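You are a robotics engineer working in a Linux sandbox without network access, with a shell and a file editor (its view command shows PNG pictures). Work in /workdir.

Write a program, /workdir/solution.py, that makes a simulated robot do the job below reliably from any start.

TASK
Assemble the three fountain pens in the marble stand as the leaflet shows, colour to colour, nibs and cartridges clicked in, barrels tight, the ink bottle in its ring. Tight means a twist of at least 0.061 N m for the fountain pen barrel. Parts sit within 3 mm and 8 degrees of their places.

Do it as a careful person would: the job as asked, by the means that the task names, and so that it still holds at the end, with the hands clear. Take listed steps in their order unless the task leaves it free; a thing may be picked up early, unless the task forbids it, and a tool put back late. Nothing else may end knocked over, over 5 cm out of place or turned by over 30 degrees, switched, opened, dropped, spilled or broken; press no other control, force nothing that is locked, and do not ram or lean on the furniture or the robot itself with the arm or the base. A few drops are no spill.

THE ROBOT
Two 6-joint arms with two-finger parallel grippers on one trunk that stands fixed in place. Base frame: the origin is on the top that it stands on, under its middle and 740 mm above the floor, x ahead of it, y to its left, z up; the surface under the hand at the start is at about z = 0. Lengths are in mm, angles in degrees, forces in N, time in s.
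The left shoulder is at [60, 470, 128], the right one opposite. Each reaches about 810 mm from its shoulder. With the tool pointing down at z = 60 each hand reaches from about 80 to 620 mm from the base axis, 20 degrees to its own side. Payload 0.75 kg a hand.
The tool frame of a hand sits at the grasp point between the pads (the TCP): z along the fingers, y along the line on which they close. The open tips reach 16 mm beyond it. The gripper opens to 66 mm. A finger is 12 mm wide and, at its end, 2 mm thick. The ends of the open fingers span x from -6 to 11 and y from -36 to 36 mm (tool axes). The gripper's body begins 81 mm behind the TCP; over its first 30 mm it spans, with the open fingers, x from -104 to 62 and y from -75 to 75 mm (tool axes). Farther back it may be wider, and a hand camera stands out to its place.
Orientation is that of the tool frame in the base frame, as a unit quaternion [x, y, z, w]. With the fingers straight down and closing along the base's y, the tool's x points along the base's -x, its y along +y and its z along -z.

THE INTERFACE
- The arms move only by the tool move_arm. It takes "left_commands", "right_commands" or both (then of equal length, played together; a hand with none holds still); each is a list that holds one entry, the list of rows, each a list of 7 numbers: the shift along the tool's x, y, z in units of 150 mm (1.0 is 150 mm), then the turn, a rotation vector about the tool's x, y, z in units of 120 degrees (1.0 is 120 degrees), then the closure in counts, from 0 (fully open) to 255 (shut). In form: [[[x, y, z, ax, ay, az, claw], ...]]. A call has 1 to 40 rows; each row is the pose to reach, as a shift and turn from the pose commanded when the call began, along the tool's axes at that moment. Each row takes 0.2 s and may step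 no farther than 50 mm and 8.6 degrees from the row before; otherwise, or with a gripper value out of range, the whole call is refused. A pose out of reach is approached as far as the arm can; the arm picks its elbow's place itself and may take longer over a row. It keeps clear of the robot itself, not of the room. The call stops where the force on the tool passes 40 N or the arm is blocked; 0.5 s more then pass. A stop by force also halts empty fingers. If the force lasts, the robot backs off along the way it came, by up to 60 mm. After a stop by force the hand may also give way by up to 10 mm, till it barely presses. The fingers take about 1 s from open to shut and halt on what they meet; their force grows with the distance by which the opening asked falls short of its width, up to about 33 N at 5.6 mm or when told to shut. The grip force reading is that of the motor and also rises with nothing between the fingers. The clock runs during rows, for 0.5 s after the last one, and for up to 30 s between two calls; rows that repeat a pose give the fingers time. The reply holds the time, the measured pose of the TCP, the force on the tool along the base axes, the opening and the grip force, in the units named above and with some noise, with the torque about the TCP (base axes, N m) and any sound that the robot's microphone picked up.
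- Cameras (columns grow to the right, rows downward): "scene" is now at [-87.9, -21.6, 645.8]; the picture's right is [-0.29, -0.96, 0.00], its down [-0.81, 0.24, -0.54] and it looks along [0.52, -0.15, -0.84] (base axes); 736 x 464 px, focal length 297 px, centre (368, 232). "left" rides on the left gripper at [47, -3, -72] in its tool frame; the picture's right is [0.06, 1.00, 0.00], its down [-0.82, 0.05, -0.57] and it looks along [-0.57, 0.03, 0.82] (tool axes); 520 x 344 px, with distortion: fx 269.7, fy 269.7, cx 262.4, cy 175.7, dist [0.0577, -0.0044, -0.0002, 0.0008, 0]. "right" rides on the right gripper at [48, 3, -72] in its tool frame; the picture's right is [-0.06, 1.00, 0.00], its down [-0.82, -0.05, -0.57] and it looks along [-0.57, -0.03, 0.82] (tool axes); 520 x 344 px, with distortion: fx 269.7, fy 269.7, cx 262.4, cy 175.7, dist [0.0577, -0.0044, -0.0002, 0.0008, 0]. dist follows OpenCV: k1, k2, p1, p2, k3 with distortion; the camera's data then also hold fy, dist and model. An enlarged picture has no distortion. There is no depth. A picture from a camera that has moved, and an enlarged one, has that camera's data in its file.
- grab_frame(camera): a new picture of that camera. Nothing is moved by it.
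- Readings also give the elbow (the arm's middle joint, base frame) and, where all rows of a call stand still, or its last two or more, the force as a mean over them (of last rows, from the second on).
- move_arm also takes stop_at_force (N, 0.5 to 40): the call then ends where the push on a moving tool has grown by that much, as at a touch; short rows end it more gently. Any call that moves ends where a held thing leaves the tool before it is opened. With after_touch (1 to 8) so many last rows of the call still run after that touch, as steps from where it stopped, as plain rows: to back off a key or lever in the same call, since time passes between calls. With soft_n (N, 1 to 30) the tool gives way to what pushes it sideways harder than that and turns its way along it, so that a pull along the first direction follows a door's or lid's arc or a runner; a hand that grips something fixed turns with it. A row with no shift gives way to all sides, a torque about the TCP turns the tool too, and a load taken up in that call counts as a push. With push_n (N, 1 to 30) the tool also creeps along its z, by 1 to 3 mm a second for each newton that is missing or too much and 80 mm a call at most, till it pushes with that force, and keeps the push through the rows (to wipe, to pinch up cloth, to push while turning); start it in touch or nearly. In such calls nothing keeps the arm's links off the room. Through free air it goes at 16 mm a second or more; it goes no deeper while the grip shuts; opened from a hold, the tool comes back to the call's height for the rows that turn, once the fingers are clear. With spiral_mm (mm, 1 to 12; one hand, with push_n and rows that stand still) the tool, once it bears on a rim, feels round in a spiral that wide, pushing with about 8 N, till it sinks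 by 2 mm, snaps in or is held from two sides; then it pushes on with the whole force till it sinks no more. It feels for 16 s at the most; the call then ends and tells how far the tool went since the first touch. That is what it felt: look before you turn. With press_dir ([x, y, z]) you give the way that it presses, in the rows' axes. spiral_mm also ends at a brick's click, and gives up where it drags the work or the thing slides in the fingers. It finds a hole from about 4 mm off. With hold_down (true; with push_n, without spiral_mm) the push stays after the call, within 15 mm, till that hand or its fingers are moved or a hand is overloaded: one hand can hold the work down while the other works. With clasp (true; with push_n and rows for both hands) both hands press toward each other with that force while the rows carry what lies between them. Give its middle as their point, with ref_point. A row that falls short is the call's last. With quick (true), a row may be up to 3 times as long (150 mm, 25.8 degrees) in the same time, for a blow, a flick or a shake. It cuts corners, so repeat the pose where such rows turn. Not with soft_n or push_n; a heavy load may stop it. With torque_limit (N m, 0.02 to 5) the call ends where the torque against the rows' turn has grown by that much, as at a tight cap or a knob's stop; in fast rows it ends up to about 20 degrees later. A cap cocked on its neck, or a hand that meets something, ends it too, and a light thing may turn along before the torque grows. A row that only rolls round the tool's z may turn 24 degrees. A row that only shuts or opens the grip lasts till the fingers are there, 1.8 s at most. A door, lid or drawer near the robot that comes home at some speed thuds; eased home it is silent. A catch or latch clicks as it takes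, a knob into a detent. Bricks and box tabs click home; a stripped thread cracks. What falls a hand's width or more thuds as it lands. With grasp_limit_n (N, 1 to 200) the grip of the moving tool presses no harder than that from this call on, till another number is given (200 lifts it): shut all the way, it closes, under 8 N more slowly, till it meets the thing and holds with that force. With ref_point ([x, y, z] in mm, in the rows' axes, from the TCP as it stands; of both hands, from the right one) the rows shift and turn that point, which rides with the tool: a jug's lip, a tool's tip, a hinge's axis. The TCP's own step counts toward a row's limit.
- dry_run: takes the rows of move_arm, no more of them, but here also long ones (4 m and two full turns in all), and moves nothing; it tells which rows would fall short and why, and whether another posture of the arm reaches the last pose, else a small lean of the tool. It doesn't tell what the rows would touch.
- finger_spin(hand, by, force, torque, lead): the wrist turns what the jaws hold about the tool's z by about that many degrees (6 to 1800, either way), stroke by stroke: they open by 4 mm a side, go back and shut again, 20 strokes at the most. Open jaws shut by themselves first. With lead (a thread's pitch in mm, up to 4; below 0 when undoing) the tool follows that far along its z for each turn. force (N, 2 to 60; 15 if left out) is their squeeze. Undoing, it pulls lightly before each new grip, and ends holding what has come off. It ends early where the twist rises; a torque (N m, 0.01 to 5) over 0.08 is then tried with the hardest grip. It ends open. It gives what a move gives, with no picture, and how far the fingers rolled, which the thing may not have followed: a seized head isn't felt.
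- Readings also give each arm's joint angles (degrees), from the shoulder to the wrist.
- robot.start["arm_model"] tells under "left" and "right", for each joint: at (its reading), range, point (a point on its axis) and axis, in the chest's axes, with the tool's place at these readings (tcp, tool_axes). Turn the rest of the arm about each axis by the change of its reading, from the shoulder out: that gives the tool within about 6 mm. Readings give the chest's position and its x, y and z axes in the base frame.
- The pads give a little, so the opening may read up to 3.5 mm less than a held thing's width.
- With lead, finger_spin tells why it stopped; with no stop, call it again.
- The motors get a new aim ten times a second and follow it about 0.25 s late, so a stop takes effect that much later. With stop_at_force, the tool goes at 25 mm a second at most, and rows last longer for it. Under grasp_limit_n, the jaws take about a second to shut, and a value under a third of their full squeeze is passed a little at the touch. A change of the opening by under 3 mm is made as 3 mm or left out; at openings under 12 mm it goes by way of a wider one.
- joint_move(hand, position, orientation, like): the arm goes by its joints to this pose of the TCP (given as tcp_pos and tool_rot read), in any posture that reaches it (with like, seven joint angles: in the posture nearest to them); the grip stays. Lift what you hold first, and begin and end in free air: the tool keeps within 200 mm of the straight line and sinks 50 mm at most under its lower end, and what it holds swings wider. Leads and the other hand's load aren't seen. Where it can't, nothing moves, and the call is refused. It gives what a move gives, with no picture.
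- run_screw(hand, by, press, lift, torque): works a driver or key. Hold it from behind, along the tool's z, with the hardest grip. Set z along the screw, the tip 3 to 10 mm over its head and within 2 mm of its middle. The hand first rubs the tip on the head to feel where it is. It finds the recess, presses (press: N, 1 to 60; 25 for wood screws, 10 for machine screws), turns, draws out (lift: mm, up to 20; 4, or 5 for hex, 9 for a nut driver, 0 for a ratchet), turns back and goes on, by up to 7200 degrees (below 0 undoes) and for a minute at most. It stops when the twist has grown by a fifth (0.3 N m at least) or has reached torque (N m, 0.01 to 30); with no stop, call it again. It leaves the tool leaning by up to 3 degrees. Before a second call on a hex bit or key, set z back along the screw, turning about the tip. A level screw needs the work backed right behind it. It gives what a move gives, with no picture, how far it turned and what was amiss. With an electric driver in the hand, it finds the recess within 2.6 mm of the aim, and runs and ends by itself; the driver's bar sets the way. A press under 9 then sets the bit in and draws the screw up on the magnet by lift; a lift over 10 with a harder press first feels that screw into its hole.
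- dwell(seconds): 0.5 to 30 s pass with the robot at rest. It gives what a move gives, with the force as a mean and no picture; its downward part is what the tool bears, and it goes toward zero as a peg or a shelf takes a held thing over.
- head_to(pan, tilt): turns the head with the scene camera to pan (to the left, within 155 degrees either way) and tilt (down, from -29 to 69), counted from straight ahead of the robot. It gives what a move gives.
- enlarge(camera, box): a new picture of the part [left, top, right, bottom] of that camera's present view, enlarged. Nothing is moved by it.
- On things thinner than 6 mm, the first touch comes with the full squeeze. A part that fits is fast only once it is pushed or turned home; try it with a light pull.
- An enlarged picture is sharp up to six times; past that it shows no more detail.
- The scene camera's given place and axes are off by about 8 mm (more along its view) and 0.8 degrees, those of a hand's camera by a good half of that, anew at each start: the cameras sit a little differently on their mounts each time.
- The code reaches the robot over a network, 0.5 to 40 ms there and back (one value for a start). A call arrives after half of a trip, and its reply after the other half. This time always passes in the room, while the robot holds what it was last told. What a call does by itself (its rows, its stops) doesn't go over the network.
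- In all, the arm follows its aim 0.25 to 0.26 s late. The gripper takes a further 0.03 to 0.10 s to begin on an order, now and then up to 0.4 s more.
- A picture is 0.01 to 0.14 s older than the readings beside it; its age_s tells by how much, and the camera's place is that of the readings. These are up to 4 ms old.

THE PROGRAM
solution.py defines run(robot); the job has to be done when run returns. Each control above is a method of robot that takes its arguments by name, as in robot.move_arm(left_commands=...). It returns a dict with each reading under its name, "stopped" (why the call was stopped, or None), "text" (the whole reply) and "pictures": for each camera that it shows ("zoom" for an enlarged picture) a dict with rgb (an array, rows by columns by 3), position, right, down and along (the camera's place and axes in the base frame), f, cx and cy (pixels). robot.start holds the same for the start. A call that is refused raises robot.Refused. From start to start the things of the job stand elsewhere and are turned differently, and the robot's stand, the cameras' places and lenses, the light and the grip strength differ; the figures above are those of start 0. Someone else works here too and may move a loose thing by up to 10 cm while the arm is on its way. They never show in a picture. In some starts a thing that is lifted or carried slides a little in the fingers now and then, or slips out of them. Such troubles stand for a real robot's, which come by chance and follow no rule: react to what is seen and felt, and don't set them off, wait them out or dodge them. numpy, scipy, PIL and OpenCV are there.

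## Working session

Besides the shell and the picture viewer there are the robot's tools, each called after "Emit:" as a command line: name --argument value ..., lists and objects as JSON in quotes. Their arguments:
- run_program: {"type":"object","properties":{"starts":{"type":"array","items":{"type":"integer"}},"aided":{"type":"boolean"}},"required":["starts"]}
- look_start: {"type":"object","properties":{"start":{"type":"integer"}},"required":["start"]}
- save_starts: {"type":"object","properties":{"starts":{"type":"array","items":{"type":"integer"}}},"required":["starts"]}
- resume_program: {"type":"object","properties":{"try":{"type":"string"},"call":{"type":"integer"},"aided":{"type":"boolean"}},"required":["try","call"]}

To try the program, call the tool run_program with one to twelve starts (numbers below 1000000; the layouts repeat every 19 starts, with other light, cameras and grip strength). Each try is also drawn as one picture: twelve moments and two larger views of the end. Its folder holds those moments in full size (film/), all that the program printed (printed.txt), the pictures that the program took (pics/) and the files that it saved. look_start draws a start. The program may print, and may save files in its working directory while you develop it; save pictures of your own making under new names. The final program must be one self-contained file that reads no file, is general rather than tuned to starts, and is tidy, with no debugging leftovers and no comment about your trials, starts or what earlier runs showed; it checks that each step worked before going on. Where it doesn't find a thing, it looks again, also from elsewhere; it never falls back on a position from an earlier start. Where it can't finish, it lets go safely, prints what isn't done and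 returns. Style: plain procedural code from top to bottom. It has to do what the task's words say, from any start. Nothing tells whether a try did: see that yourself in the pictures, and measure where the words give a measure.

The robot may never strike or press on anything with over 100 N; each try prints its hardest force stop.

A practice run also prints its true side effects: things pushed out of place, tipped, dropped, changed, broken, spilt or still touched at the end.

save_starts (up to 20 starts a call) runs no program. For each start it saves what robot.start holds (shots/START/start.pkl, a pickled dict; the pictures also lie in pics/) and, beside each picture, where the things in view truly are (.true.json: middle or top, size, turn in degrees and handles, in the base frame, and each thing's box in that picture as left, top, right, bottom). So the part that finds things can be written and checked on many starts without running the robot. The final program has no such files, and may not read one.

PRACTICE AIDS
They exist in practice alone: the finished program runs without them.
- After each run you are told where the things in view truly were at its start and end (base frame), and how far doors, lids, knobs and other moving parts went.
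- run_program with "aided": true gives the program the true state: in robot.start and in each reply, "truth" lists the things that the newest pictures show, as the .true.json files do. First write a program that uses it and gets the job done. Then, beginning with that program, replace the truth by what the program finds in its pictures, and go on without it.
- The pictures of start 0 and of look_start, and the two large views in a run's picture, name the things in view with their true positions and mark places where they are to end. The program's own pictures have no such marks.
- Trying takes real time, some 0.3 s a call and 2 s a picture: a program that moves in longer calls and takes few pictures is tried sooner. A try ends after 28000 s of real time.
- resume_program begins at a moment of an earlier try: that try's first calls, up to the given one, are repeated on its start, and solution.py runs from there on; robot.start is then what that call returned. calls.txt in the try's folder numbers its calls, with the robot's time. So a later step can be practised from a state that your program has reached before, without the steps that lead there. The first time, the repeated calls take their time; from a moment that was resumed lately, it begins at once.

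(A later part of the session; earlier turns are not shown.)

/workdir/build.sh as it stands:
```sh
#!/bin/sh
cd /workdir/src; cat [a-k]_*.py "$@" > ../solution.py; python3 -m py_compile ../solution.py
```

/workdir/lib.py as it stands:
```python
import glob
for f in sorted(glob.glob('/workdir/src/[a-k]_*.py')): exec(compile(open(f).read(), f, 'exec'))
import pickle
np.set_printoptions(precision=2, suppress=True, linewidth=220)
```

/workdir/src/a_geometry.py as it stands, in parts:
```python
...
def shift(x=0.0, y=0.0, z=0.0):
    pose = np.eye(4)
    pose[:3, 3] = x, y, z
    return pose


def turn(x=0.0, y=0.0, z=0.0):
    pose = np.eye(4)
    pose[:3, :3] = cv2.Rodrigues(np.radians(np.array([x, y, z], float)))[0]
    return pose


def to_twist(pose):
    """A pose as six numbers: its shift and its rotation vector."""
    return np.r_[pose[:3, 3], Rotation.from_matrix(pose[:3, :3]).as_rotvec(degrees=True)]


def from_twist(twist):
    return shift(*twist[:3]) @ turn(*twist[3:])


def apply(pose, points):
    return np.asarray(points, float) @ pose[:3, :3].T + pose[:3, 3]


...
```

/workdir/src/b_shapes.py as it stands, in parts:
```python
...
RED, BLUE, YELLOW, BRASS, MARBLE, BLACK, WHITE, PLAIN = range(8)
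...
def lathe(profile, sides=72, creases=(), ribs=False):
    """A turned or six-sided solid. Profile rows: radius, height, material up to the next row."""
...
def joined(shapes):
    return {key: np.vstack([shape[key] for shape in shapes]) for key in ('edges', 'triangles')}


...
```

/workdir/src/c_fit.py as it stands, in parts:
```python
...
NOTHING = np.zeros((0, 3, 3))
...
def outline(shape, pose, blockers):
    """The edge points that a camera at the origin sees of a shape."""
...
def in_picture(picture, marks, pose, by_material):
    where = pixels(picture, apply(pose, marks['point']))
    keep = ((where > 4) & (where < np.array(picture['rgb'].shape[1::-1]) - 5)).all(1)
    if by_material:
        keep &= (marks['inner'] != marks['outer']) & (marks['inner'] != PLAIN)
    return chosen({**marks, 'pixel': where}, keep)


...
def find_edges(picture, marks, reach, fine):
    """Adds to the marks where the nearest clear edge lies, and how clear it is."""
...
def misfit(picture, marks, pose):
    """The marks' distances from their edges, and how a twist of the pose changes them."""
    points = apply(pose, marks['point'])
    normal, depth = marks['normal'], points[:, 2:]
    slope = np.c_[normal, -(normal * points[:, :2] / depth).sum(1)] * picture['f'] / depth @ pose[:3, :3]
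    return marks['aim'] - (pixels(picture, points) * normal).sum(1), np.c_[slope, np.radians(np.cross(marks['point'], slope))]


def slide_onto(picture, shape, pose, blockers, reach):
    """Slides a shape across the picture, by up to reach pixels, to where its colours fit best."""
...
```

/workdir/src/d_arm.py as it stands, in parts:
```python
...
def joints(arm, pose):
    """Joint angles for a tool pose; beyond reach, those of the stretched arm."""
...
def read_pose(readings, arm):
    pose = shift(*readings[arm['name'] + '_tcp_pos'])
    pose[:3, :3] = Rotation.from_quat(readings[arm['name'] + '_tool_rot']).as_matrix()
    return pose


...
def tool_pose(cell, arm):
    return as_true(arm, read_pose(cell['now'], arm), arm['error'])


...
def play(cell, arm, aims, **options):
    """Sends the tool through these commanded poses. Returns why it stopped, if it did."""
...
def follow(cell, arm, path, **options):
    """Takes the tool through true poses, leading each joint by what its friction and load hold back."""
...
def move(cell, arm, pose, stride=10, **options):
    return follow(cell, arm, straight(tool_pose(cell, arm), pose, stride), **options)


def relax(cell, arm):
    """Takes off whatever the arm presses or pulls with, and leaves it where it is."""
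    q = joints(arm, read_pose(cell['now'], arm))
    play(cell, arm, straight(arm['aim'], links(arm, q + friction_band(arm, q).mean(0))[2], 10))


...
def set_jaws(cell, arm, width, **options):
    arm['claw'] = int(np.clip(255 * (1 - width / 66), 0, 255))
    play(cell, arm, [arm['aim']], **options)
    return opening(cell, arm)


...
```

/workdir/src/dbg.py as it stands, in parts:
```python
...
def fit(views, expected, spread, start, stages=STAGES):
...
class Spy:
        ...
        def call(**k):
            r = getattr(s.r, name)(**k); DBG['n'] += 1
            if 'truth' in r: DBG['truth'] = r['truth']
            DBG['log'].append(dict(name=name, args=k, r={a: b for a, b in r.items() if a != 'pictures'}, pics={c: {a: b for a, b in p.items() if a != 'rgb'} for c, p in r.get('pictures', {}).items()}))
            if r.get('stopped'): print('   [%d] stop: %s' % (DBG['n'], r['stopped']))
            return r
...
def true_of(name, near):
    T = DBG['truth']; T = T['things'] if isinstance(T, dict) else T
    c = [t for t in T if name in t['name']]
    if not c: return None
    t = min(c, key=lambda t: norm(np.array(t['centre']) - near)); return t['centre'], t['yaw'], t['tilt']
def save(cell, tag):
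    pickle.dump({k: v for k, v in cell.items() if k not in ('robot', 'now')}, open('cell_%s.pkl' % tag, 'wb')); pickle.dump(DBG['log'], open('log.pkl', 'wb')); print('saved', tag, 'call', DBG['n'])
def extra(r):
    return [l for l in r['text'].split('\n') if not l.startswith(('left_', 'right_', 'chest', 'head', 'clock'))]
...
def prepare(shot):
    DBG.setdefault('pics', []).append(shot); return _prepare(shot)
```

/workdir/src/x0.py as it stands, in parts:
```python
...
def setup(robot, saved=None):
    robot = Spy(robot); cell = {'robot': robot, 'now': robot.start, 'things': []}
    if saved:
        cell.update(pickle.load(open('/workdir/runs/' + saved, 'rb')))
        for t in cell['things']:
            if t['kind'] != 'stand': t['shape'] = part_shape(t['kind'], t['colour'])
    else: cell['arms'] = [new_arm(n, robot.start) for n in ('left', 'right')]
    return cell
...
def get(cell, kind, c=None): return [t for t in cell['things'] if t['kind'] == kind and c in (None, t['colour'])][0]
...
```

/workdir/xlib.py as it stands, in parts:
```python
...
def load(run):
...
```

View /workdir/tmp/a.png

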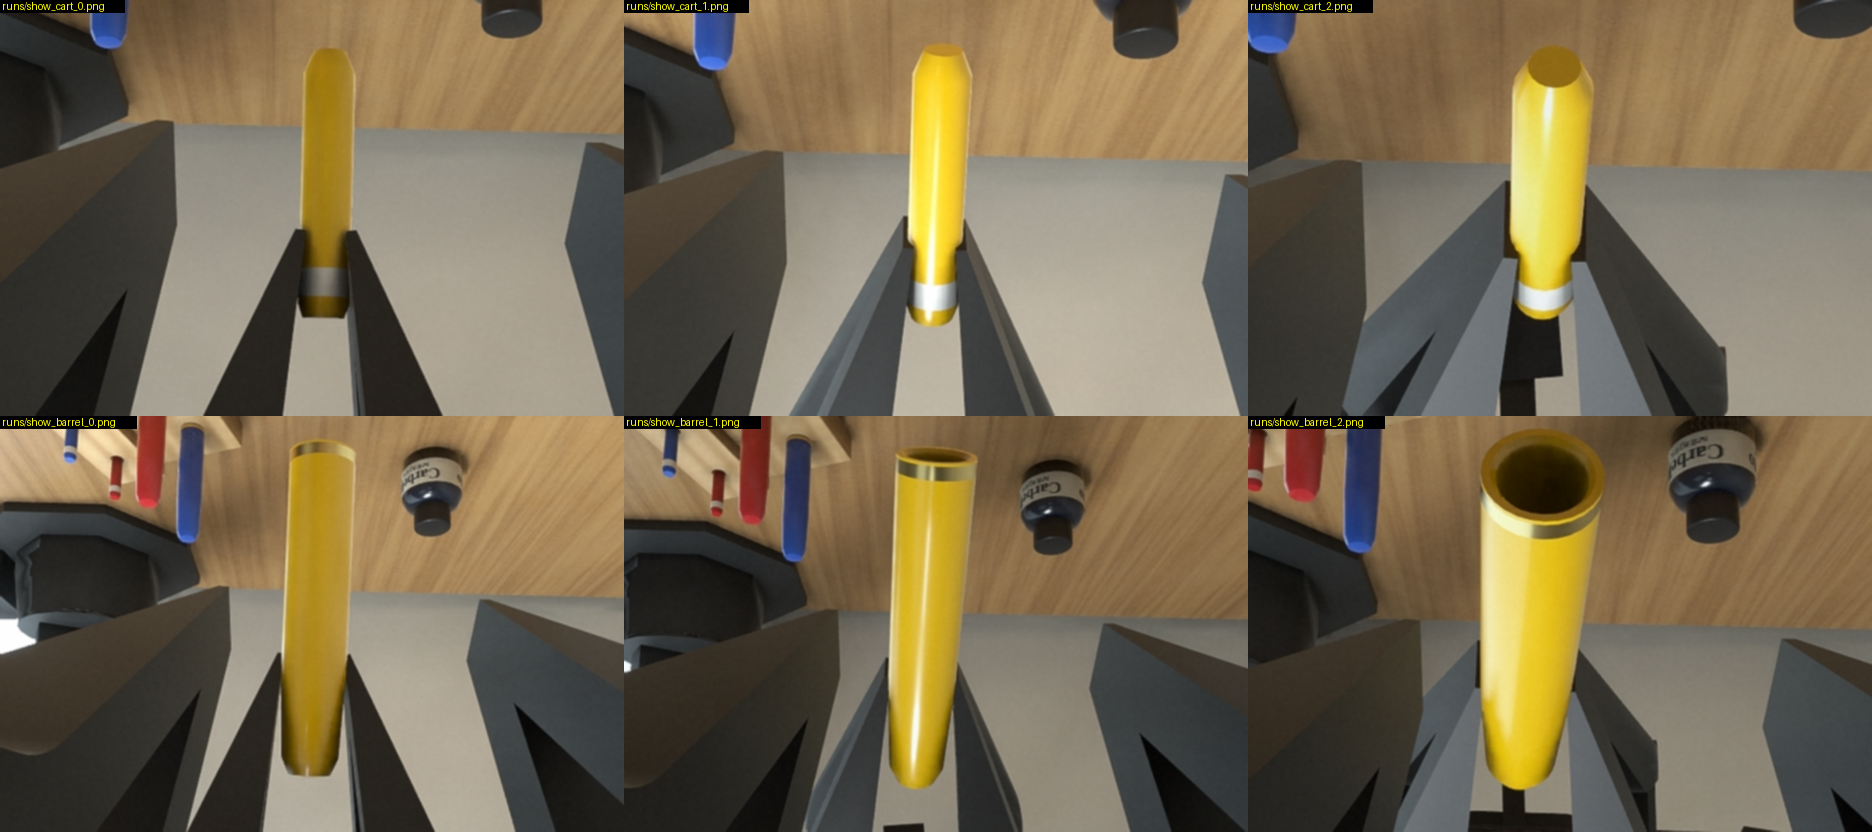

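```bash
cd /workdir; head -12 runs/015_start14/printed.txt | cut -c1-700; tail -22 runs/015_start14/calls.txt | cut -c1-220
```

```text
z 157.5 cmd [ 0.17  0.7  12.48] F [-1.2 -3.  -2.6] T [0.15 0.05 0.06] w 14.2 g 33.4 []
   [2] stop: the arm has no room for the strokes
z 157.7 cmd [-2.23  2.8  12.38] F [-3.2 -7.6 -1.1] T [ 0.26 -0.18  0.04] w 14.8 g 13.0 ['fingers rolled: 303.0', 'strokes: 5', 'stopped: the arm has no room for the strokes'] 175.1 [212.38  10.36 157.67] 557.6
      ([213.0, 6.0, 134.0], -97.0, 1) ([211.0, 7.0, 53.0], -104.0, 1) ([211.0, 7.0, 72.0], 36.0, 1)
   [4] stop: the force on the tool changed by as much as was asked; the commanded pose is now the measured one
z 179.5 cmd [-1.63  2.8  -9.52] F [-1.9 -5.5 -4.6] T [ 0.26  0.   -0.01] w 65.8 g 0.0 ['stopped: the force on the tool changed by as much as was asked; the commanded pose is now the measured one', 'fingers rolled: 0.0', 'strokes: 0'] 125.4 [211.79  10.23 179.47] 594.3
      ([210.0, 8.0, 133.0], -97.0, 0) ([210.0, 7.0, 53.0], -104.0, 0) ([210.0, 7.0, 72.0], 36.0, 0)
   [6] stop: the force on the tool changed by as much as was asked; the commanded pose is now the measured one
z 208.7 cmd [ -2.23   3.6  -38.72] F [-1. -5. -5.] T [ 0.26 -0.05  0.05] w 65.5 g 0.1 ['stopped: the force on the tool changed by as much as was asked; the commanded pose is now the measured one', 'fingers rolled: 30.0', 'strokes: 1'] 175.0 [212.48   9.29 208.72] 638.1
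      ([211.0, 7.0, 133.0], -125.0, 0) ([211.0, 7.0, 53.0], -104.0, 0) ([211.0, 7.0, 72.0], 35.0, 0)
   [8] stop: the jaws are shut, and hold nothing
z 209.0 cmd [ -2.43   3.5  -38.92] F [0.9 7.2 0.7] T [-0.05  0.    0.  ] w 0.0 g 26.4 ['fingers rolled: 0.0', 'strokes: 0', 'stopped: the jaws are shut, and hold nothing'] 175.3 [212.68   9.4  208.96] 643.2
397 523.5 s move_arm
398 524.3 s move_arm
399 525.0 s move_arm
400 525.7 s move_arm
401 526.5 s move_arm
402 527.2 s move_arm
403 527.2 s grab_frame
404 528.2 s move_arm
405 557.6 s finger_spin
406 557.7 s grab_frame
407 594.3 s finger_spin
408 594.3 s grab_frame
409 638.1 s finger_spin
410 638.1 s grab_frame
411 643.2 s finger_spin
412 643.2 s grab_frame
413 645.2 s finger_spin
414 645.3 s grab_frame
415 647.3 s finger_spin
416 647.3 s grab_frame
417 649.4 s finger_spin
418 649.4 s grab_frame
```

```bash
cd /workdir/src; cat > x1.py <<'E'
def run(robot):
    cell = setup(robot, '014_start14/cell_b.pkl'); L, R = cell['arms']; b = get(cell, 'barrel', YELLOW)
    def tr():
        cell['robot'].grab_frame(camera='right'); a = true_of('barrel', [210, 8, 130]); return a[0][2], a[1], true_of('pen cap', [210, 8, 50])[1], true_of('stand', [210, 8, 50])[1]
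    def roll(deg, per, **k):
        n = int(np.ceil(abs(deg) / per)); return play(cell, R, [R['aim'] @ turn(z=deg * (i + 1) / n) for i in range(n)], **k)
    def info(): r = cell['now']; return 'q6 %.1f lead %.2f z %.1f T %.2f Fz %.1f w %.1f g %.1f %s' % (r['right_joint angles'][-1], (joints(R, R['aim']) - joints(R, read_pose(r, R)))[5], tool_pose(cell, R)[2, 3], r['right_torque'][2], r['right_force'][2], r['right_width'], r['right_grasp_force'], [e for e in extra(r) if 'allow' not in e])
    T = tool_pose(cell, R); relax(cell, R); move(cell, R, shift(z=-1) @ T); set_jaws(cell, R, 0, grasp_limit_n=15); print(info(), tr())
    for s in range(5):
        for k in range(5):
            st = roll(60, 8, torque_limit=0.12); print(info(), tr())
            if st: break
        if st: break
        set_jaws(cell, R, 26); roll(-150, 22); roll(-150, 22); set_jaws(cell, R, 0, grasp_limit_n=15); print('regrip', info(), tr())
    save(cell, 'a')
E
../build.sh dbg.py x0.py x1.py
```

```text
(no output)
```

Emit:
resume_program --try "014_start14" --call 403 --aided true

```text
start 14: the program ran to its end; ended at 620 s after 79 calls; force stops 0; side effects: fp barrel yellow is still touched; picture: runs/016_start14/film.png
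truly, at the start (base frame, mm): marble pen stand middle [190.0, -10.0, 24.0], turned 21.0 degrees; fountain pen cap middle [172.0, 265.0, 29.0], turned -178.0 degrees; fountain pen cap middle [306.0, 356.0, 29.0], turned 78.0 degrees; fountain pen cap middle [112.0, 165.0, 29.0], turned -62.0 degrees; ink bottle middle [365.0, -297.0, 27.0], turned 157.0 degrees; nib section middle [327.0, 159.0, 44.0], turned 77.0 degrees; ink cartridge middle [143.0, -260.0, 37.0], turned 110.0 degrees; fountain pen barrel middle [181.0, -198.0, 57.0], turned 110.0 degrees; nib section middle [348.0, 246.0, 44.0], turned 77.0 degrees; ink cartridge middle [127.0, -218.0, 37.0], turned 110.0 degrees; fountain pen barrel middle [196.0, -240.0, 57.0], turned 110.0 degrees; nib section middle [338.0, 203.0, 44.0], turned 77.0 degrees; ink cartridge middle [112.0, -176.0, 37.0], turned 110.0 degrees; fountain pen barrel middle [165.0, -156.0, 57.0], turned 110.0 degrees; letter block middle [313.0, 565.0, 21.0], turned -90.0 degrees; thumb nut middle [405.0, 590.0, 7.0], turned 90.0 degrees
truly, at the end (base frame, mm): marble pen stand middle [190.0, -6.0, 24.0], turned 19.0 degrees; fountain pen cap middle [112.0, -26.0, 53.0], turned -101.0 degrees; fountain pen cap middle [306.0, 356.0, 29.0], turned 78.0 degrees; fountain pen cap middle [210.0, 7.0, 53.0], turned -106.0 degrees; ink bottle middle [365.0, -297.0, 27.0], turned 157.0 degrees; nib section middle [325.0, 162.0, 44.0], turned 77.0 degrees; ink cartridge middle [143.0, -260.0, 37.0], turned 110.0 degrees; fountain pen barrel middle [181.0, -198.0, 57.0], turned 110.0 degrees; nib section middle [345.0, 249.0, 44.0], turned 77.0 degrees; ink cartridge middle [127.0, -218.0, 37.0], turned 110.0 degrees; fountain pen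 barrel middle [196.0, -240.0, 57.0], turned 110.0 degrees; nib section middle [210.0, 7.0, 72.0], turned 34.0 degrees; fountain pen barrel middle [210.0, 7.0, 131.0], turned -167.0 degrees; nib holder middle [306.0, 212.0, 27.0], turned -103.0 degrees; cartridge holder middle [155.0, -208.0, 16.0], turned -70.0 degrees; letter block middle [247.0, 515.0, 21.0], turned -90.0 degrees
 29.8 lead 0.50 z 156.9 T 0.08 Fz -1.4 w 14.5 g 17.1 [] (134.0, 20.0, -106.0, 19.0)
q6 90.1 lead 0.34 z 156.8 T 0.00 Fz 3.0 w 14.5 g 17.2 [] (134.0, -40.0, -106.0, 19.0)
q6 150.0 lead 0.30 z 156.7 T 0.00 Fz 0.1 w 14.5 g 17.0 [] (133.0, -100.0, -107.0, 19.0)
regrip q6 -149.6 lead -0.07 z 157.2 T -0.03 Fz 6.6 w 14.8 g 12.4 [] (133.0, -99.0, -106.0, 19.0)
q6 -90.0 lead 0.42 z 157.2 T 0.08 Fz 0.2 w 14.8 g 12.8 [] (133.0, -158.0, -107.0, 19.0)
q6 -29.9 lead 0.29 z 157.4 T 0.06 Fz 0.2 w 14.8 g 12.4 [] (133.0, 142.0, -106.0, 19.0)
q6 29.9 lead 0.37 z 157.3 T 0.05 Fz 0.7 w 14.8 g 12.9 [] (133.0, 83.0, -106.0, 19.0)
q6 90.2 lead 0.11 z 156.7 T 0.03 Fz 5.8 w 14.8 g 12.8 [] (132.0, 23.0, -106.0, 19.0)
q6 149.9 lead 0.48 z 156.7 T 0.02 Fz 2.4 w 14.8 g 12.7 [] (132.0, -36.0, -106.0, 19.0)
regrip q6 -149.5 lead -0.23 z 158.3 T 0.00 Fz 0.8 w 14.2 g 12.1 [] (132.0, -35.0, -105.0, 19.0)
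q6 -89.9 lead 0.31 z 158.2 T 0.06 Fz 0.1 w 14.2 g 12.4 [] (132.0, -95.0, -106.0, 19.0)
q6 -30.3 lead 0.60 z 158.0 T 0.03 Fz -0.8 w 14.2 g 12.9 [] (132.0, -155.0, -107.0, 19.0)
q6 30.1 lead 0.30 z 157.9 T 0.07 Fz 0.2 w 14.2 g 12.5 [] (132.0, 145.0, -106.0, 19.0)
q6 89.9 lead 0.39 z 157.9 T 0.04 Fz 0.4 w 14.2 g 12.5 [] (132.0, 85.0, -106.0, 19.0)
q6 150.0 lead 0.36 z 157.8 T 0.03 Fz 1.9 w 14.2 g 12.5 [] (132.0, 25.0, -107.0, 19.0)
regrip q6 -149.4 lead -0.27 z 157.7 T -0.05 Fz 0.8 w 14.2 g 12.1 [] (131.0, 26.0, -106.0, 19.0)
q6 -89.9 lead 0.35 z 157.8 T 0.00 Fz 3.0 w 14.2 g 12.7 [] (131.0, -33.0, -106.0, 19.0)
q6 -30.0 lead 0.44 z 157.4 T 0.05 Fz 5.4 w 14.2 g 12.5 [] (131.0, -93.0, -106.0, 19.0)
q6 29.8 lead 0.63 z 157.4 T 0.07 Fz 3.2 w 14.2 g 12.4 [] (131.0, -153.0, -107.0, 19.0)
q6 89.8 lead 0.55 z 157.3 T 0.13 Fz 0.3 w 14.2 g 12.3 [] (131.0, -170.0, -108.0, 19.0)
q6 149.2 lead 1.20 z 157.5 T 0.14 Fz 2.0 w 14.2 g 16.6 [] (131.0, -171.0, -109.0, 19.0)
regrip q6 -149.5 lead -0.13 z 157.8 T -0.02 Fz 0.8 w 14.2 g 12.7 [] (131.0, -167.0, -106.0, 19.0)
q6 -90.1 lead 0.48 z 158.2 T 0.10 Fz -1.3 w 14.2 g 12.8 [] (131.0, -170.0, -109.0, 19.0)
q6 -30.7 lead 1.09 z 158.0 T 0.12 Fz 3.6 w 14.2 g 12.7 [] (131.0, -171.0, -109.0, 19.0)
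q6 29.3 lead 1.09 z 157.9 T 0.12 Fz 0.8 w 14.2 g 12.1 [] (131.0, -170.0, -109.0, 19.0)
q6 89.6 lead 0.80 z 158.1 T 0.14 Fz -0.1 w 14.2 g 12.5 [] (131.0, -170.0, -108.0, 19.0)
q6 149.6 lead 0.87 z 158.2 T 0.09 Fz 3.0 w 14.2 g 13.0 [] (131.0, -171.0, -109.0, 19.0)
regrip q6 -149.4 lead -0.13 z 157.7 T -0.01 Fz 0.1 w 14.2 g 12.2 [] (131.0, -167.0, -106.0, 19.0)
saved a call 79
```

```bash
cd /workdir; cat $(ls -d runs/* | tail -1)/printed.txt | head -20
```

```text
q6 -149.4 lead -0.18 z 157.5 T -0.02 Fz 6.1 w 14.5 g 17.7 [] (134.0, -162.0, -101.0, 19.0)
q6 -90.1 lead 0.47 z 157.5 T 0.03 Fz 0.3 w 14.5 g 17.1 [] (134.0, 139.0, -107.0, 19.0)
q6 -29.9 lead 0.30 z 157.2 T 0.04 Fz 2.7 w 14.5 g 17.5 [] (134.0, 79.0, -106.0, 19.0)
q6 29.8 lead 0.50 z 156.9 T 0.08 Fz -1.4 w 14.5 g 17.1 [] (134.0, 20.0, -106.0, 19.0)
q6 90.1 lead 0.34 z 156.8 T 0.00 Fz 3.0 w 14.5 g 17.2 [] (134.0, -40.0, -106.0, 19.0)
q6 150.0 lead 0.30 z 156.7 T 0.00 Fz 0.1 w 14.5 g 17.0 [] (133.0, -100.0, -107.0, 19.0)
regrip q6 -149.6 lead -0.07 z 157.2 T -0.03 Fz 6.6 w 14.8 g 12.4 [] (133.0, -99.0, -106.0, 19.0)
q6 -90.0 lead 0.42 z 157.2 T 0.08 Fz 0.2 w 14.8 g 12.8 [] (133.0, -158.0, -107.0, 19.0)
q6 -29.9 lead 0.29 z 157.4 T 0.06 Fz 0.2 w 14.8 g 12.4 [] (133.0, 142.0, -106.0, 19.0)
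q6 29.9 lead 0.37 z 157.3 T 0.05 Fz 0.7 w 14.8 g 12.9 [] (133.0, 83.0, -106.0, 19.0)
q6 90.2 lead 0.11 z 156.7 T 0.03 Fz 5.8 w 14.8 g 12.8 [] (132.0, 23.0, -106.0, 19.0)
q6 149.9 lead 0.48 z 156.7 T 0.02 Fz 2.4 w 14.8 g 12.7 [] (132.0, -36.0, -106.0, 19.0)
regrip q6 -149.5 lead -0.23 z 158.3 T 0.00 Fz 0.8 w 14.2 g 12.1 [] (132.0, -35.0, -105.0, 19.0)
q6 -89.9 lead 0.31 z 158.2 T 0.06 Fz 0.1 w 14.2 g 12.4 [] (132.0, -95.0, -106.0, 19.0)
q6 -30.3 lead 0.60 z 158.0 T 0.03 Fz -0.8 w 14.2 g 12.9 [] (132.0, -155.0, -107.0, 19.0)
q6 30.1 lead 0.30 z 157.9 T 0.07 Fz 0.2 w 14.2 g 12.5 [] (132.0, 145.0, -106.0, 19.0)
q6 89.9 lead 0.39 z 157.9 T 0.04 Fz 0.4 w 14.2 g 12.5 [] (132.0, 85.0, -106.0, 19.0)
q6 150.0 lead 0.36 z 157.8 T 0.03 Fz 1.9 w 14.2 g 12.5 [] (132.0, 25.0, -107.0, 19.0)
regrip q6 -149.4 lead -0.27 z 157.7 T -0.05 Fz 0.8 w 14.2 g 12.1 [] (131.0, 26.0, -106.0, 19.0)
q6 -89.9 lead 0.35 z 157.8 T 0.00 Fz 3.0 w 14.2 g 12.7 [] (131.0, -33.0, -106.0, 19.0)
```

```bash
cd /workdir/src; cat > x1.py <<'E'
def run(robot):
    cell = setup(robot, '016_start14/cell_a.pkl'); L, R = cell['arms']; b = get(cell, 'barrel', YELLOW)
    def tr():
        cell['robot'].grab_frame(camera='right'); a = true_of('barrel', [210, 8, 130]); c = true_of('pen cap', [210, 8, 50])[1]; return a[0][2], a[1] - c, true_of('nib', [210, 8, 50])[1] - c, c, true_of('stand', [210, 8, 50])[1]
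    def roll(deg, per, **k):
        n = int(np.ceil(abs(deg) / per)); return play(cell, R, [R['aim'] @ turn(z=deg * (i + 1) / n) for i in range(n)], **k)
    def lead(): return (joints(R, R['aim']) - joints(R, read_pose(cell['now'], R)))[5]
    for g in (8, 12, 16, 20, 25, 30, 200):
        set_jaws(cell, R, 26); set_jaws(cell, R, 0, grasp_limit_n=g); roll(10, 3); T = []; s = []
        for k in range(7): roll(4, 2); T.append((cell['now']['right_torque'][2], lead(), cell['now']['right_grasp_force'])); s += [e for e in extra(cell['now']) if 'allow' not in e]
        print(g, np.mean(T, 0), np.std(T, 0), tr(), s)
    set_jaws(cell, R, 26); roll(10, 3); T = []
    for k in range(7): roll(4, 2); T.append((cell['now']['right_torque'][2], lead()))
    print('free', np.mean(T, 0), np.std(T, 0))
    for g in (8, 12, 16, 20, 25, 30, 200):
        set_jaws(cell, R, 26); set_jaws(cell, R, 0, grasp_limit_n=g); roll(-10, 3); T = []; s = []
        for k in range(4): roll(-4, 2); T.append((cell['now']['right_torque'][2], lead(), cell['now']['right_grasp_force'])); s += [e for e in extra(cell['now']) if 'allow' not in e]
        print('undo', g, np.mean(T, 0), tr(), s)
E
../build.sh dbg.py x0.py x1.py
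```

```text
(no output)
```

Emit:
resume_program --try "016_start14" --call 482 --aided true

```text
start 14: the program ran to its end; ended at 753 s after 142 calls; force stops 0; side effects: fp barrel yellow is still touched; picture: runs/017_start14/film.png
truly, at the start (base frame, mm): marble pen stand middle [190.0, -10.0, 24.0], turned 21.0 degrees; fountain pen cap middle [172.0, 265.0, 29.0], turned -178.0 degrees; fountain pen cap middle [306.0, 356.0, 29.0], turned 78.0 degrees; fountain pen cap middle [112.0, 165.0, 29.0], turned -62.0 degrees; ink bottle middle [365.0, -297.0, 27.0], turned 157.0 degrees; nib section middle [327.0, 159.0, 44.0], turned 77.0 degrees; ink cartridge middle [143.0, -260.0, 37.0], turned 110.0 degrees; fountain pen barrel middle [181.0, -198.0, 57.0], turned 110.0 degrees; nib section middle [348.0, 246.0, 44.0], turned 77.0 degrees; ink cartridge middle [127.0, -218.0, 37.0], turned 110.0 degrees; fountain pen barrel middle [196.0, -240.0, 57.0], turned 110.0 degrees; nib section middle [338.0, 203.0, 44.0], turned 77.0 degrees; ink cartridge middle [112.0, -176.0, 37.0], turned 110.0 degrees; fountain pen barrel middle [165.0, -156.0, 57.0], turned 110.0 degrees; letter block middle [313.0, 565.0, 21.0], turned -90.0 degrees; thumb nut middle [405.0, 590.0, 7.0], turned 90.0 degrees
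truly, at the end (base frame, mm): marble pen stand middle [190.0, -6.0, 24.0], turned 19.0 degrees; fountain pen cap middle [112.0, -26.0, 53.0], turned -101.0 degrees; fountain pen cap middle [306.0, 356.0, 29.0], turned 78.0 degrees; fountain pen cap middle [211.0, 8.0, 53.0], turned -96.0 degrees; ink bottle middle [365.0, -297.0, 27.0], turned 157.0 degrees; ink cartridge middle [143.0, -260.0, 37.0], turned 110.0 degrees; fountain pen barrel middle [181.0, -198.0, 57.0], turned 110.0 degrees; nib section middle [345.0, 249.0, 44.0], turned 77.0 degrees; ink cartridge middle [127.0, -218.0, 37.0], turned 110.0 degrees; fountain pen barrel middle [196.0, -240.0, 57.0], turned 110.0 degrees; nib section middle [210.0, 8.0, 72.0], turned 44.0 degrees; fountain pen barrel middle [210.0, 8.0, 131.0], turned -13.0 degrees; nib holder middle [306.0, 212.0, 27.0], turned -103.0 degrees; cartridge holder middle [155.0, -208.0, 16.0], turned -70.0 degrees; letter block middle [247.0, 515.0, 21.0], turned -90.0 degrees; letter block middle [313.0, 565.0, 21.0], turned -90.0 degrees
8 [0.1  0.89 8.03] [0.02 0.12 0.32] (131.0, -61.0, 140.0, -108.0, 19.0) []
12 [ 0.13  0.9  10.06] [0.02 0.14 0.24] (131.0, -62.0, 139.0, -108.0, 19.0) []
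16 [ 0.16  1.04 15.86] [0.04 0.15 0.26] (131.0, -62.0, 139.0, -109.0, 19.0) []
20 [ 0.17  1.12 18.29] [0.04 0.16 0.27] (131.0, -62.0, 139.0, -109.0, 19.0) []
25 [ 0.2   1.47 25.14] [0.04 0.22 0.32] (131.0, -62.0, 139.0, -110.0, 19.0) []
30 [ 0.27  1.79 33.04] [0.03 0.24 0.18] (131.0, -62.0, 139.0, -111.0, 19.0) []
200 [ 0.26  1.6  33.07] [0.04 0.26 0.18] (131.0, -61.0, 140.0, -111.0, 19.0) []
free [0.   0.34] [0.02 0.1 ]
undo 8 [-0.1  -0.96  8.32] (131.0, -61.0, 140.0, -95.0, 19.0) []
undo 12 [-0.09 -0.88  9.85] (131.0, -42.0, 140.0, -95.0, 19.0) []
undo 16 [-0.04 -0.41 15.93] (131.0, -17.0, 140.0, -96.0, 19.0) []
undo 20 [-0.03 -0.39 17.9 ] (131.0, 8.0, 139.0, -96.0, 19.0) []
undo 25 [-0.04 -0.48 20.02] (131.0, 34.0, 140.0, -96.0, 19.0) []
undo 30 [-0.04 -0.5  33.12] (131.0, 58.0, 139.0, -96.0, 19.0) []
undo 200 [-0.02 -0.49 33.07] (131.0, 83.0, 140.0, -96.0, 19.0) []
```

```bash
cd /workdir
cat > t4.py <<'E'
from lib import *
import glob,sys
def cap(d,c):
    r,ch,chz,rm,rb,zb=d
    return joined([lathe([(0,0,c),(r-ch,0,c),(r,chz,c),(r,58,c),(rm-.5,58,c)],6,(1,2,3),True),lathe([(rm+.3,58,c),(rm,58,c),(rb,zb,c),(rb,40,c)],creases=(1,2))])
def nib(d,c):
    zg,r0,r1,r2,r3,z3,rt,zt,rk,rb,zb,z2=d
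    return lathe([(0,0,BRASS),(.2,0,BRASS),(.2,zg,BLACK),(r0,zg,BLACK),(r1,z2,c),(r2,z2,c),(r3,z3,c),(rt,z3,BLACK),(rt,zt,BLACK),(rk,64,BLACK),(rb,zb,c),(rb,52,c)][2:],creases=(4,7))
def cart(d,c):
    r0,z0,r,z1,z2,z3,r3=d
    return lathe([(0,0,c),(r0,0,c),(r,z0,c),(r,z1,WHITE),(r,z2,c),(r,z3,c),(r3,38,c),(0,38,c)],creases=(1,6))
def barrel(d,c):
    r0,za,zb,r1,r2,z2,r3,z3,r4=d
    return lathe([(6,0,c),(r0,0,c),(r0,za,BRASS),(r0,zb,c),(r1,25,c),(r2,z2,c),(r3,z3,c),(r4,77,c),(0,77,c)],creases=(7,))
K=dict(cap=(cap,[7.9,1.5,1.5,6.55,5.6,57]),nib=(nib,[20,4.4,5.4,7.9,7.4,52,5.5,63,4.8,3.9,63,42]),cartridge=(cart,[2.3,3.5,3.6,30,34.5,36,2.8]),barrel=(barrel,[7.7,.5,3,7.7,7.67,50,6.6,74,4.55]))
SH=dict(cap=('010_start14','cap',RED),nib=('010_start14','nib',YELLOW),cartridge=('013_start14','cart',YELLOW),barrel=('014_start14','barrel',YELLOW))
def bundle(f,D,V,stages,iters):
    D=np.array(D,float); D0=D.copy(); n=len(D)
    for it in range(iters):
        H=np.eye(n)/1.0; b=H@(D0-D); keep=[]; cache={}
        for v in V:
            if v['c'] not in cache:
                S=f(D,v['c']); dS=[]
                for k in range(n):
                    for e in(1e-4,-1e-4):
                        d=D.copy(); d[k]+=e; E=f(d,v['c'])['edges']
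                        if E.shape==S['edges'].shape: break
                    dS.append((E[:,:3]-S['edges'][:,:3])/e)
                cache[v['c']]=S,np.stack(dS,-1)
            S,dS=cache[v['c']]
            r=fit([(v['pic'],S,v['B'])],v['T0'],v['S'],v['T'],stages); v['T']=r['pose']; v['m']=r['match']
            mm,fine=stages[-1]; m=in_picture(v['pic'],outline(S,v['T'],v['B']),v['T'],not fine); reach=max(2,round(mm*v['pic']['f']/apply(v['T'],[0,0,40])[2])); m=find_edges(v['pic'],m,reach,fine)
            res,J=misfit(v['pic'],m,v['T']); J=np.c_[J,np.einsum('ij,ijk->ik',J[:,:3],dS[m['index']])]; sc=max(.7,reach*.4); w=m['clear']*m['weight']/(sc+res**2/sc)**2
            A=J.T@(J*w[:,None]); c=J.T@(w*res); pr=inv(v['S']); A[:6,:6]+=pr; c[:6]-=pr@to_twist(inv(v['T0'])@v['T'])
            Kk=np.linalg.solve(A[:6,:6],A[:6,6:]); H+=A[6:,6:]-A[6:,:6]@Kk; b+=c[6:]-Kk.T@c[:6]; keep.append(Kk)
        dx=np.linalg.solve(H,b); D+=dx
        for v,Kk in zip(V,keep): v['T']=v['T']@from_twist(-Kk@dx)
    print(D,'sd',np.sqrt(np.diag(inv(H))),'m',np.array([v['m'] for v in V])); return D
def draw(pic,S,T,B):
    im=np.clip(pic['rgb'],0,255).astype(np.uint8).copy(); m=in_picture(pic,outline(S,T,B),T,False); m=find_edges(pic,m,2,True); miss=misfit(pic,m,T)[0]
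    for p,ok in zip(m['pixel'],(np.abs(miss)<1)&(m['clear']>.3)): cv2.circle(im,(int(p[0]*8),int(p[1]*8)),5,(0,255,0) if ok else (255,0,255),-1,cv2.LINE_AA,3)
    u=int(np.clip(m['pixel'][:,0].mean()-110,0,300)); return im[:,u:u+220]
if __name__=='__main__':
  rows=[]
  for kind,(f,D) in K.items():
    run,tag,c=SH[kind]; V=[]
    for k in range(3):
        p,T=pickle.load(open(f'runs/{run}/show_{tag}_{k}.pkl','rb')); sp=np.diag(np.array([6,6,6,3,3,3.])**2); S=f(D,c)
        T1=slide_onto(p,S,T,NOTHING,60); V.append(dict(pic=p,c=c,T0=T,T=fit([(p,S,NOTHING)],T,sp,T1)['pose'],S=sp,B=NOTHING))
    for g in sorted(glob.glob('runs/01[34]*/m_*.pkl')):
        m=pickle.load(open(g,'rb'))
        if m['kind']==kind: V.append(dict(pic=prepare(m['shots'][-1]),c=m['colour'],T0=m['expected'],T=m['result'],S=m['spread'],B=m['blockers']))
    print(kind); D=bundle(f,D,V,((1,False),(.6,True)),3); D=bundle(f,D,V,((.4,True),),3); D=bundle(f,D,V,((.25,True),),3)
    ims=[draw(v['pic'],f(D,v['c']),v['T'],v['B']) for v in V[:8]]; rows.append(np.hstack(ims+[0*ims[0]]*(8-len(ims))))
  cv2.imwrite('tmp/a.png',np.vstack(rows)[:,:,::-1])
E
time python3 t4.py
```

```text
cap
[ 8.02  1.57  1.34  6.61  5.64 57.39] sd [0.03 0.1  0.09 0.18 0.16 0.13] m [0.68 0.6  0.9 ]
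[ 8.03  1.56  1.38  6.61  5.79 57.48] sd [0.03 0.1  0.1  0.18 0.17 0.12] m [0.71 0.6  0.9 ]
[ 8.04  1.57  1.4   6.64  5.84 57.57] sd [0.03 0.1  0.1  0.19 0.15 0.12] m [0.72 0.6  0.9 ]
nib
[19.61  4.34  5.43  7.82  7.44 51.96  5.54 62.6   4.82  3.99 63.18 41.87] sd [0.36 0.06 0.06 0.07 0.05 0.12 0.04 0.18 0.04 0.04 0.09 0.19] m [0.82 0.44 0.83 0.95 0.91]
[19.54  4.32  5.42  7.79  7.38 51.92  5.56 62.58  4.82  4.   63.17 41.83] sd [0.34 0.05 0.06 0.06 0.04 0.12 0.04 0.14 0.03 0.03 0.08 0.19] m [0.88 0.48 0.86 0.93 0.88]
[19.55  4.32  5.41  7.75  7.34 51.88  5.55 62.62  4.83  4.   63.17 41.82] sd [0.33 0.05 0.06 0.05 0.04 0.11 0.03 0.11 0.03 0.03 0.07 0.18] m [0.87 0.48 0.86 0.93 0.92]
cartridgeTraceback (most recent call last):
  File "/workdir/t4.py", line 53, in <module>
    print(kind); D=bundle(f,D,V,((1,False),(.6,True)),3); D=bundle(f,D,V,((.4,True),),3); D=bundle(f,D,V,((.25,True),),3)
                   ~~~~~~^^^^^^^^^^^^^^^^^^^^^^^^^^^^^^^
  File "/workdir/t4.py", line 28, in bundle
    dS.append((E[:,:3]-S['edges'][:,:3])/e)
               ~~~~~~~^~~~~~~~~~~~~~~~~
ValueError: operands could not be broadcast together with shapes (3240,3) (3168,3) 

real	0m5.225s
user	0m6.410s
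sys	0m0.700s
```

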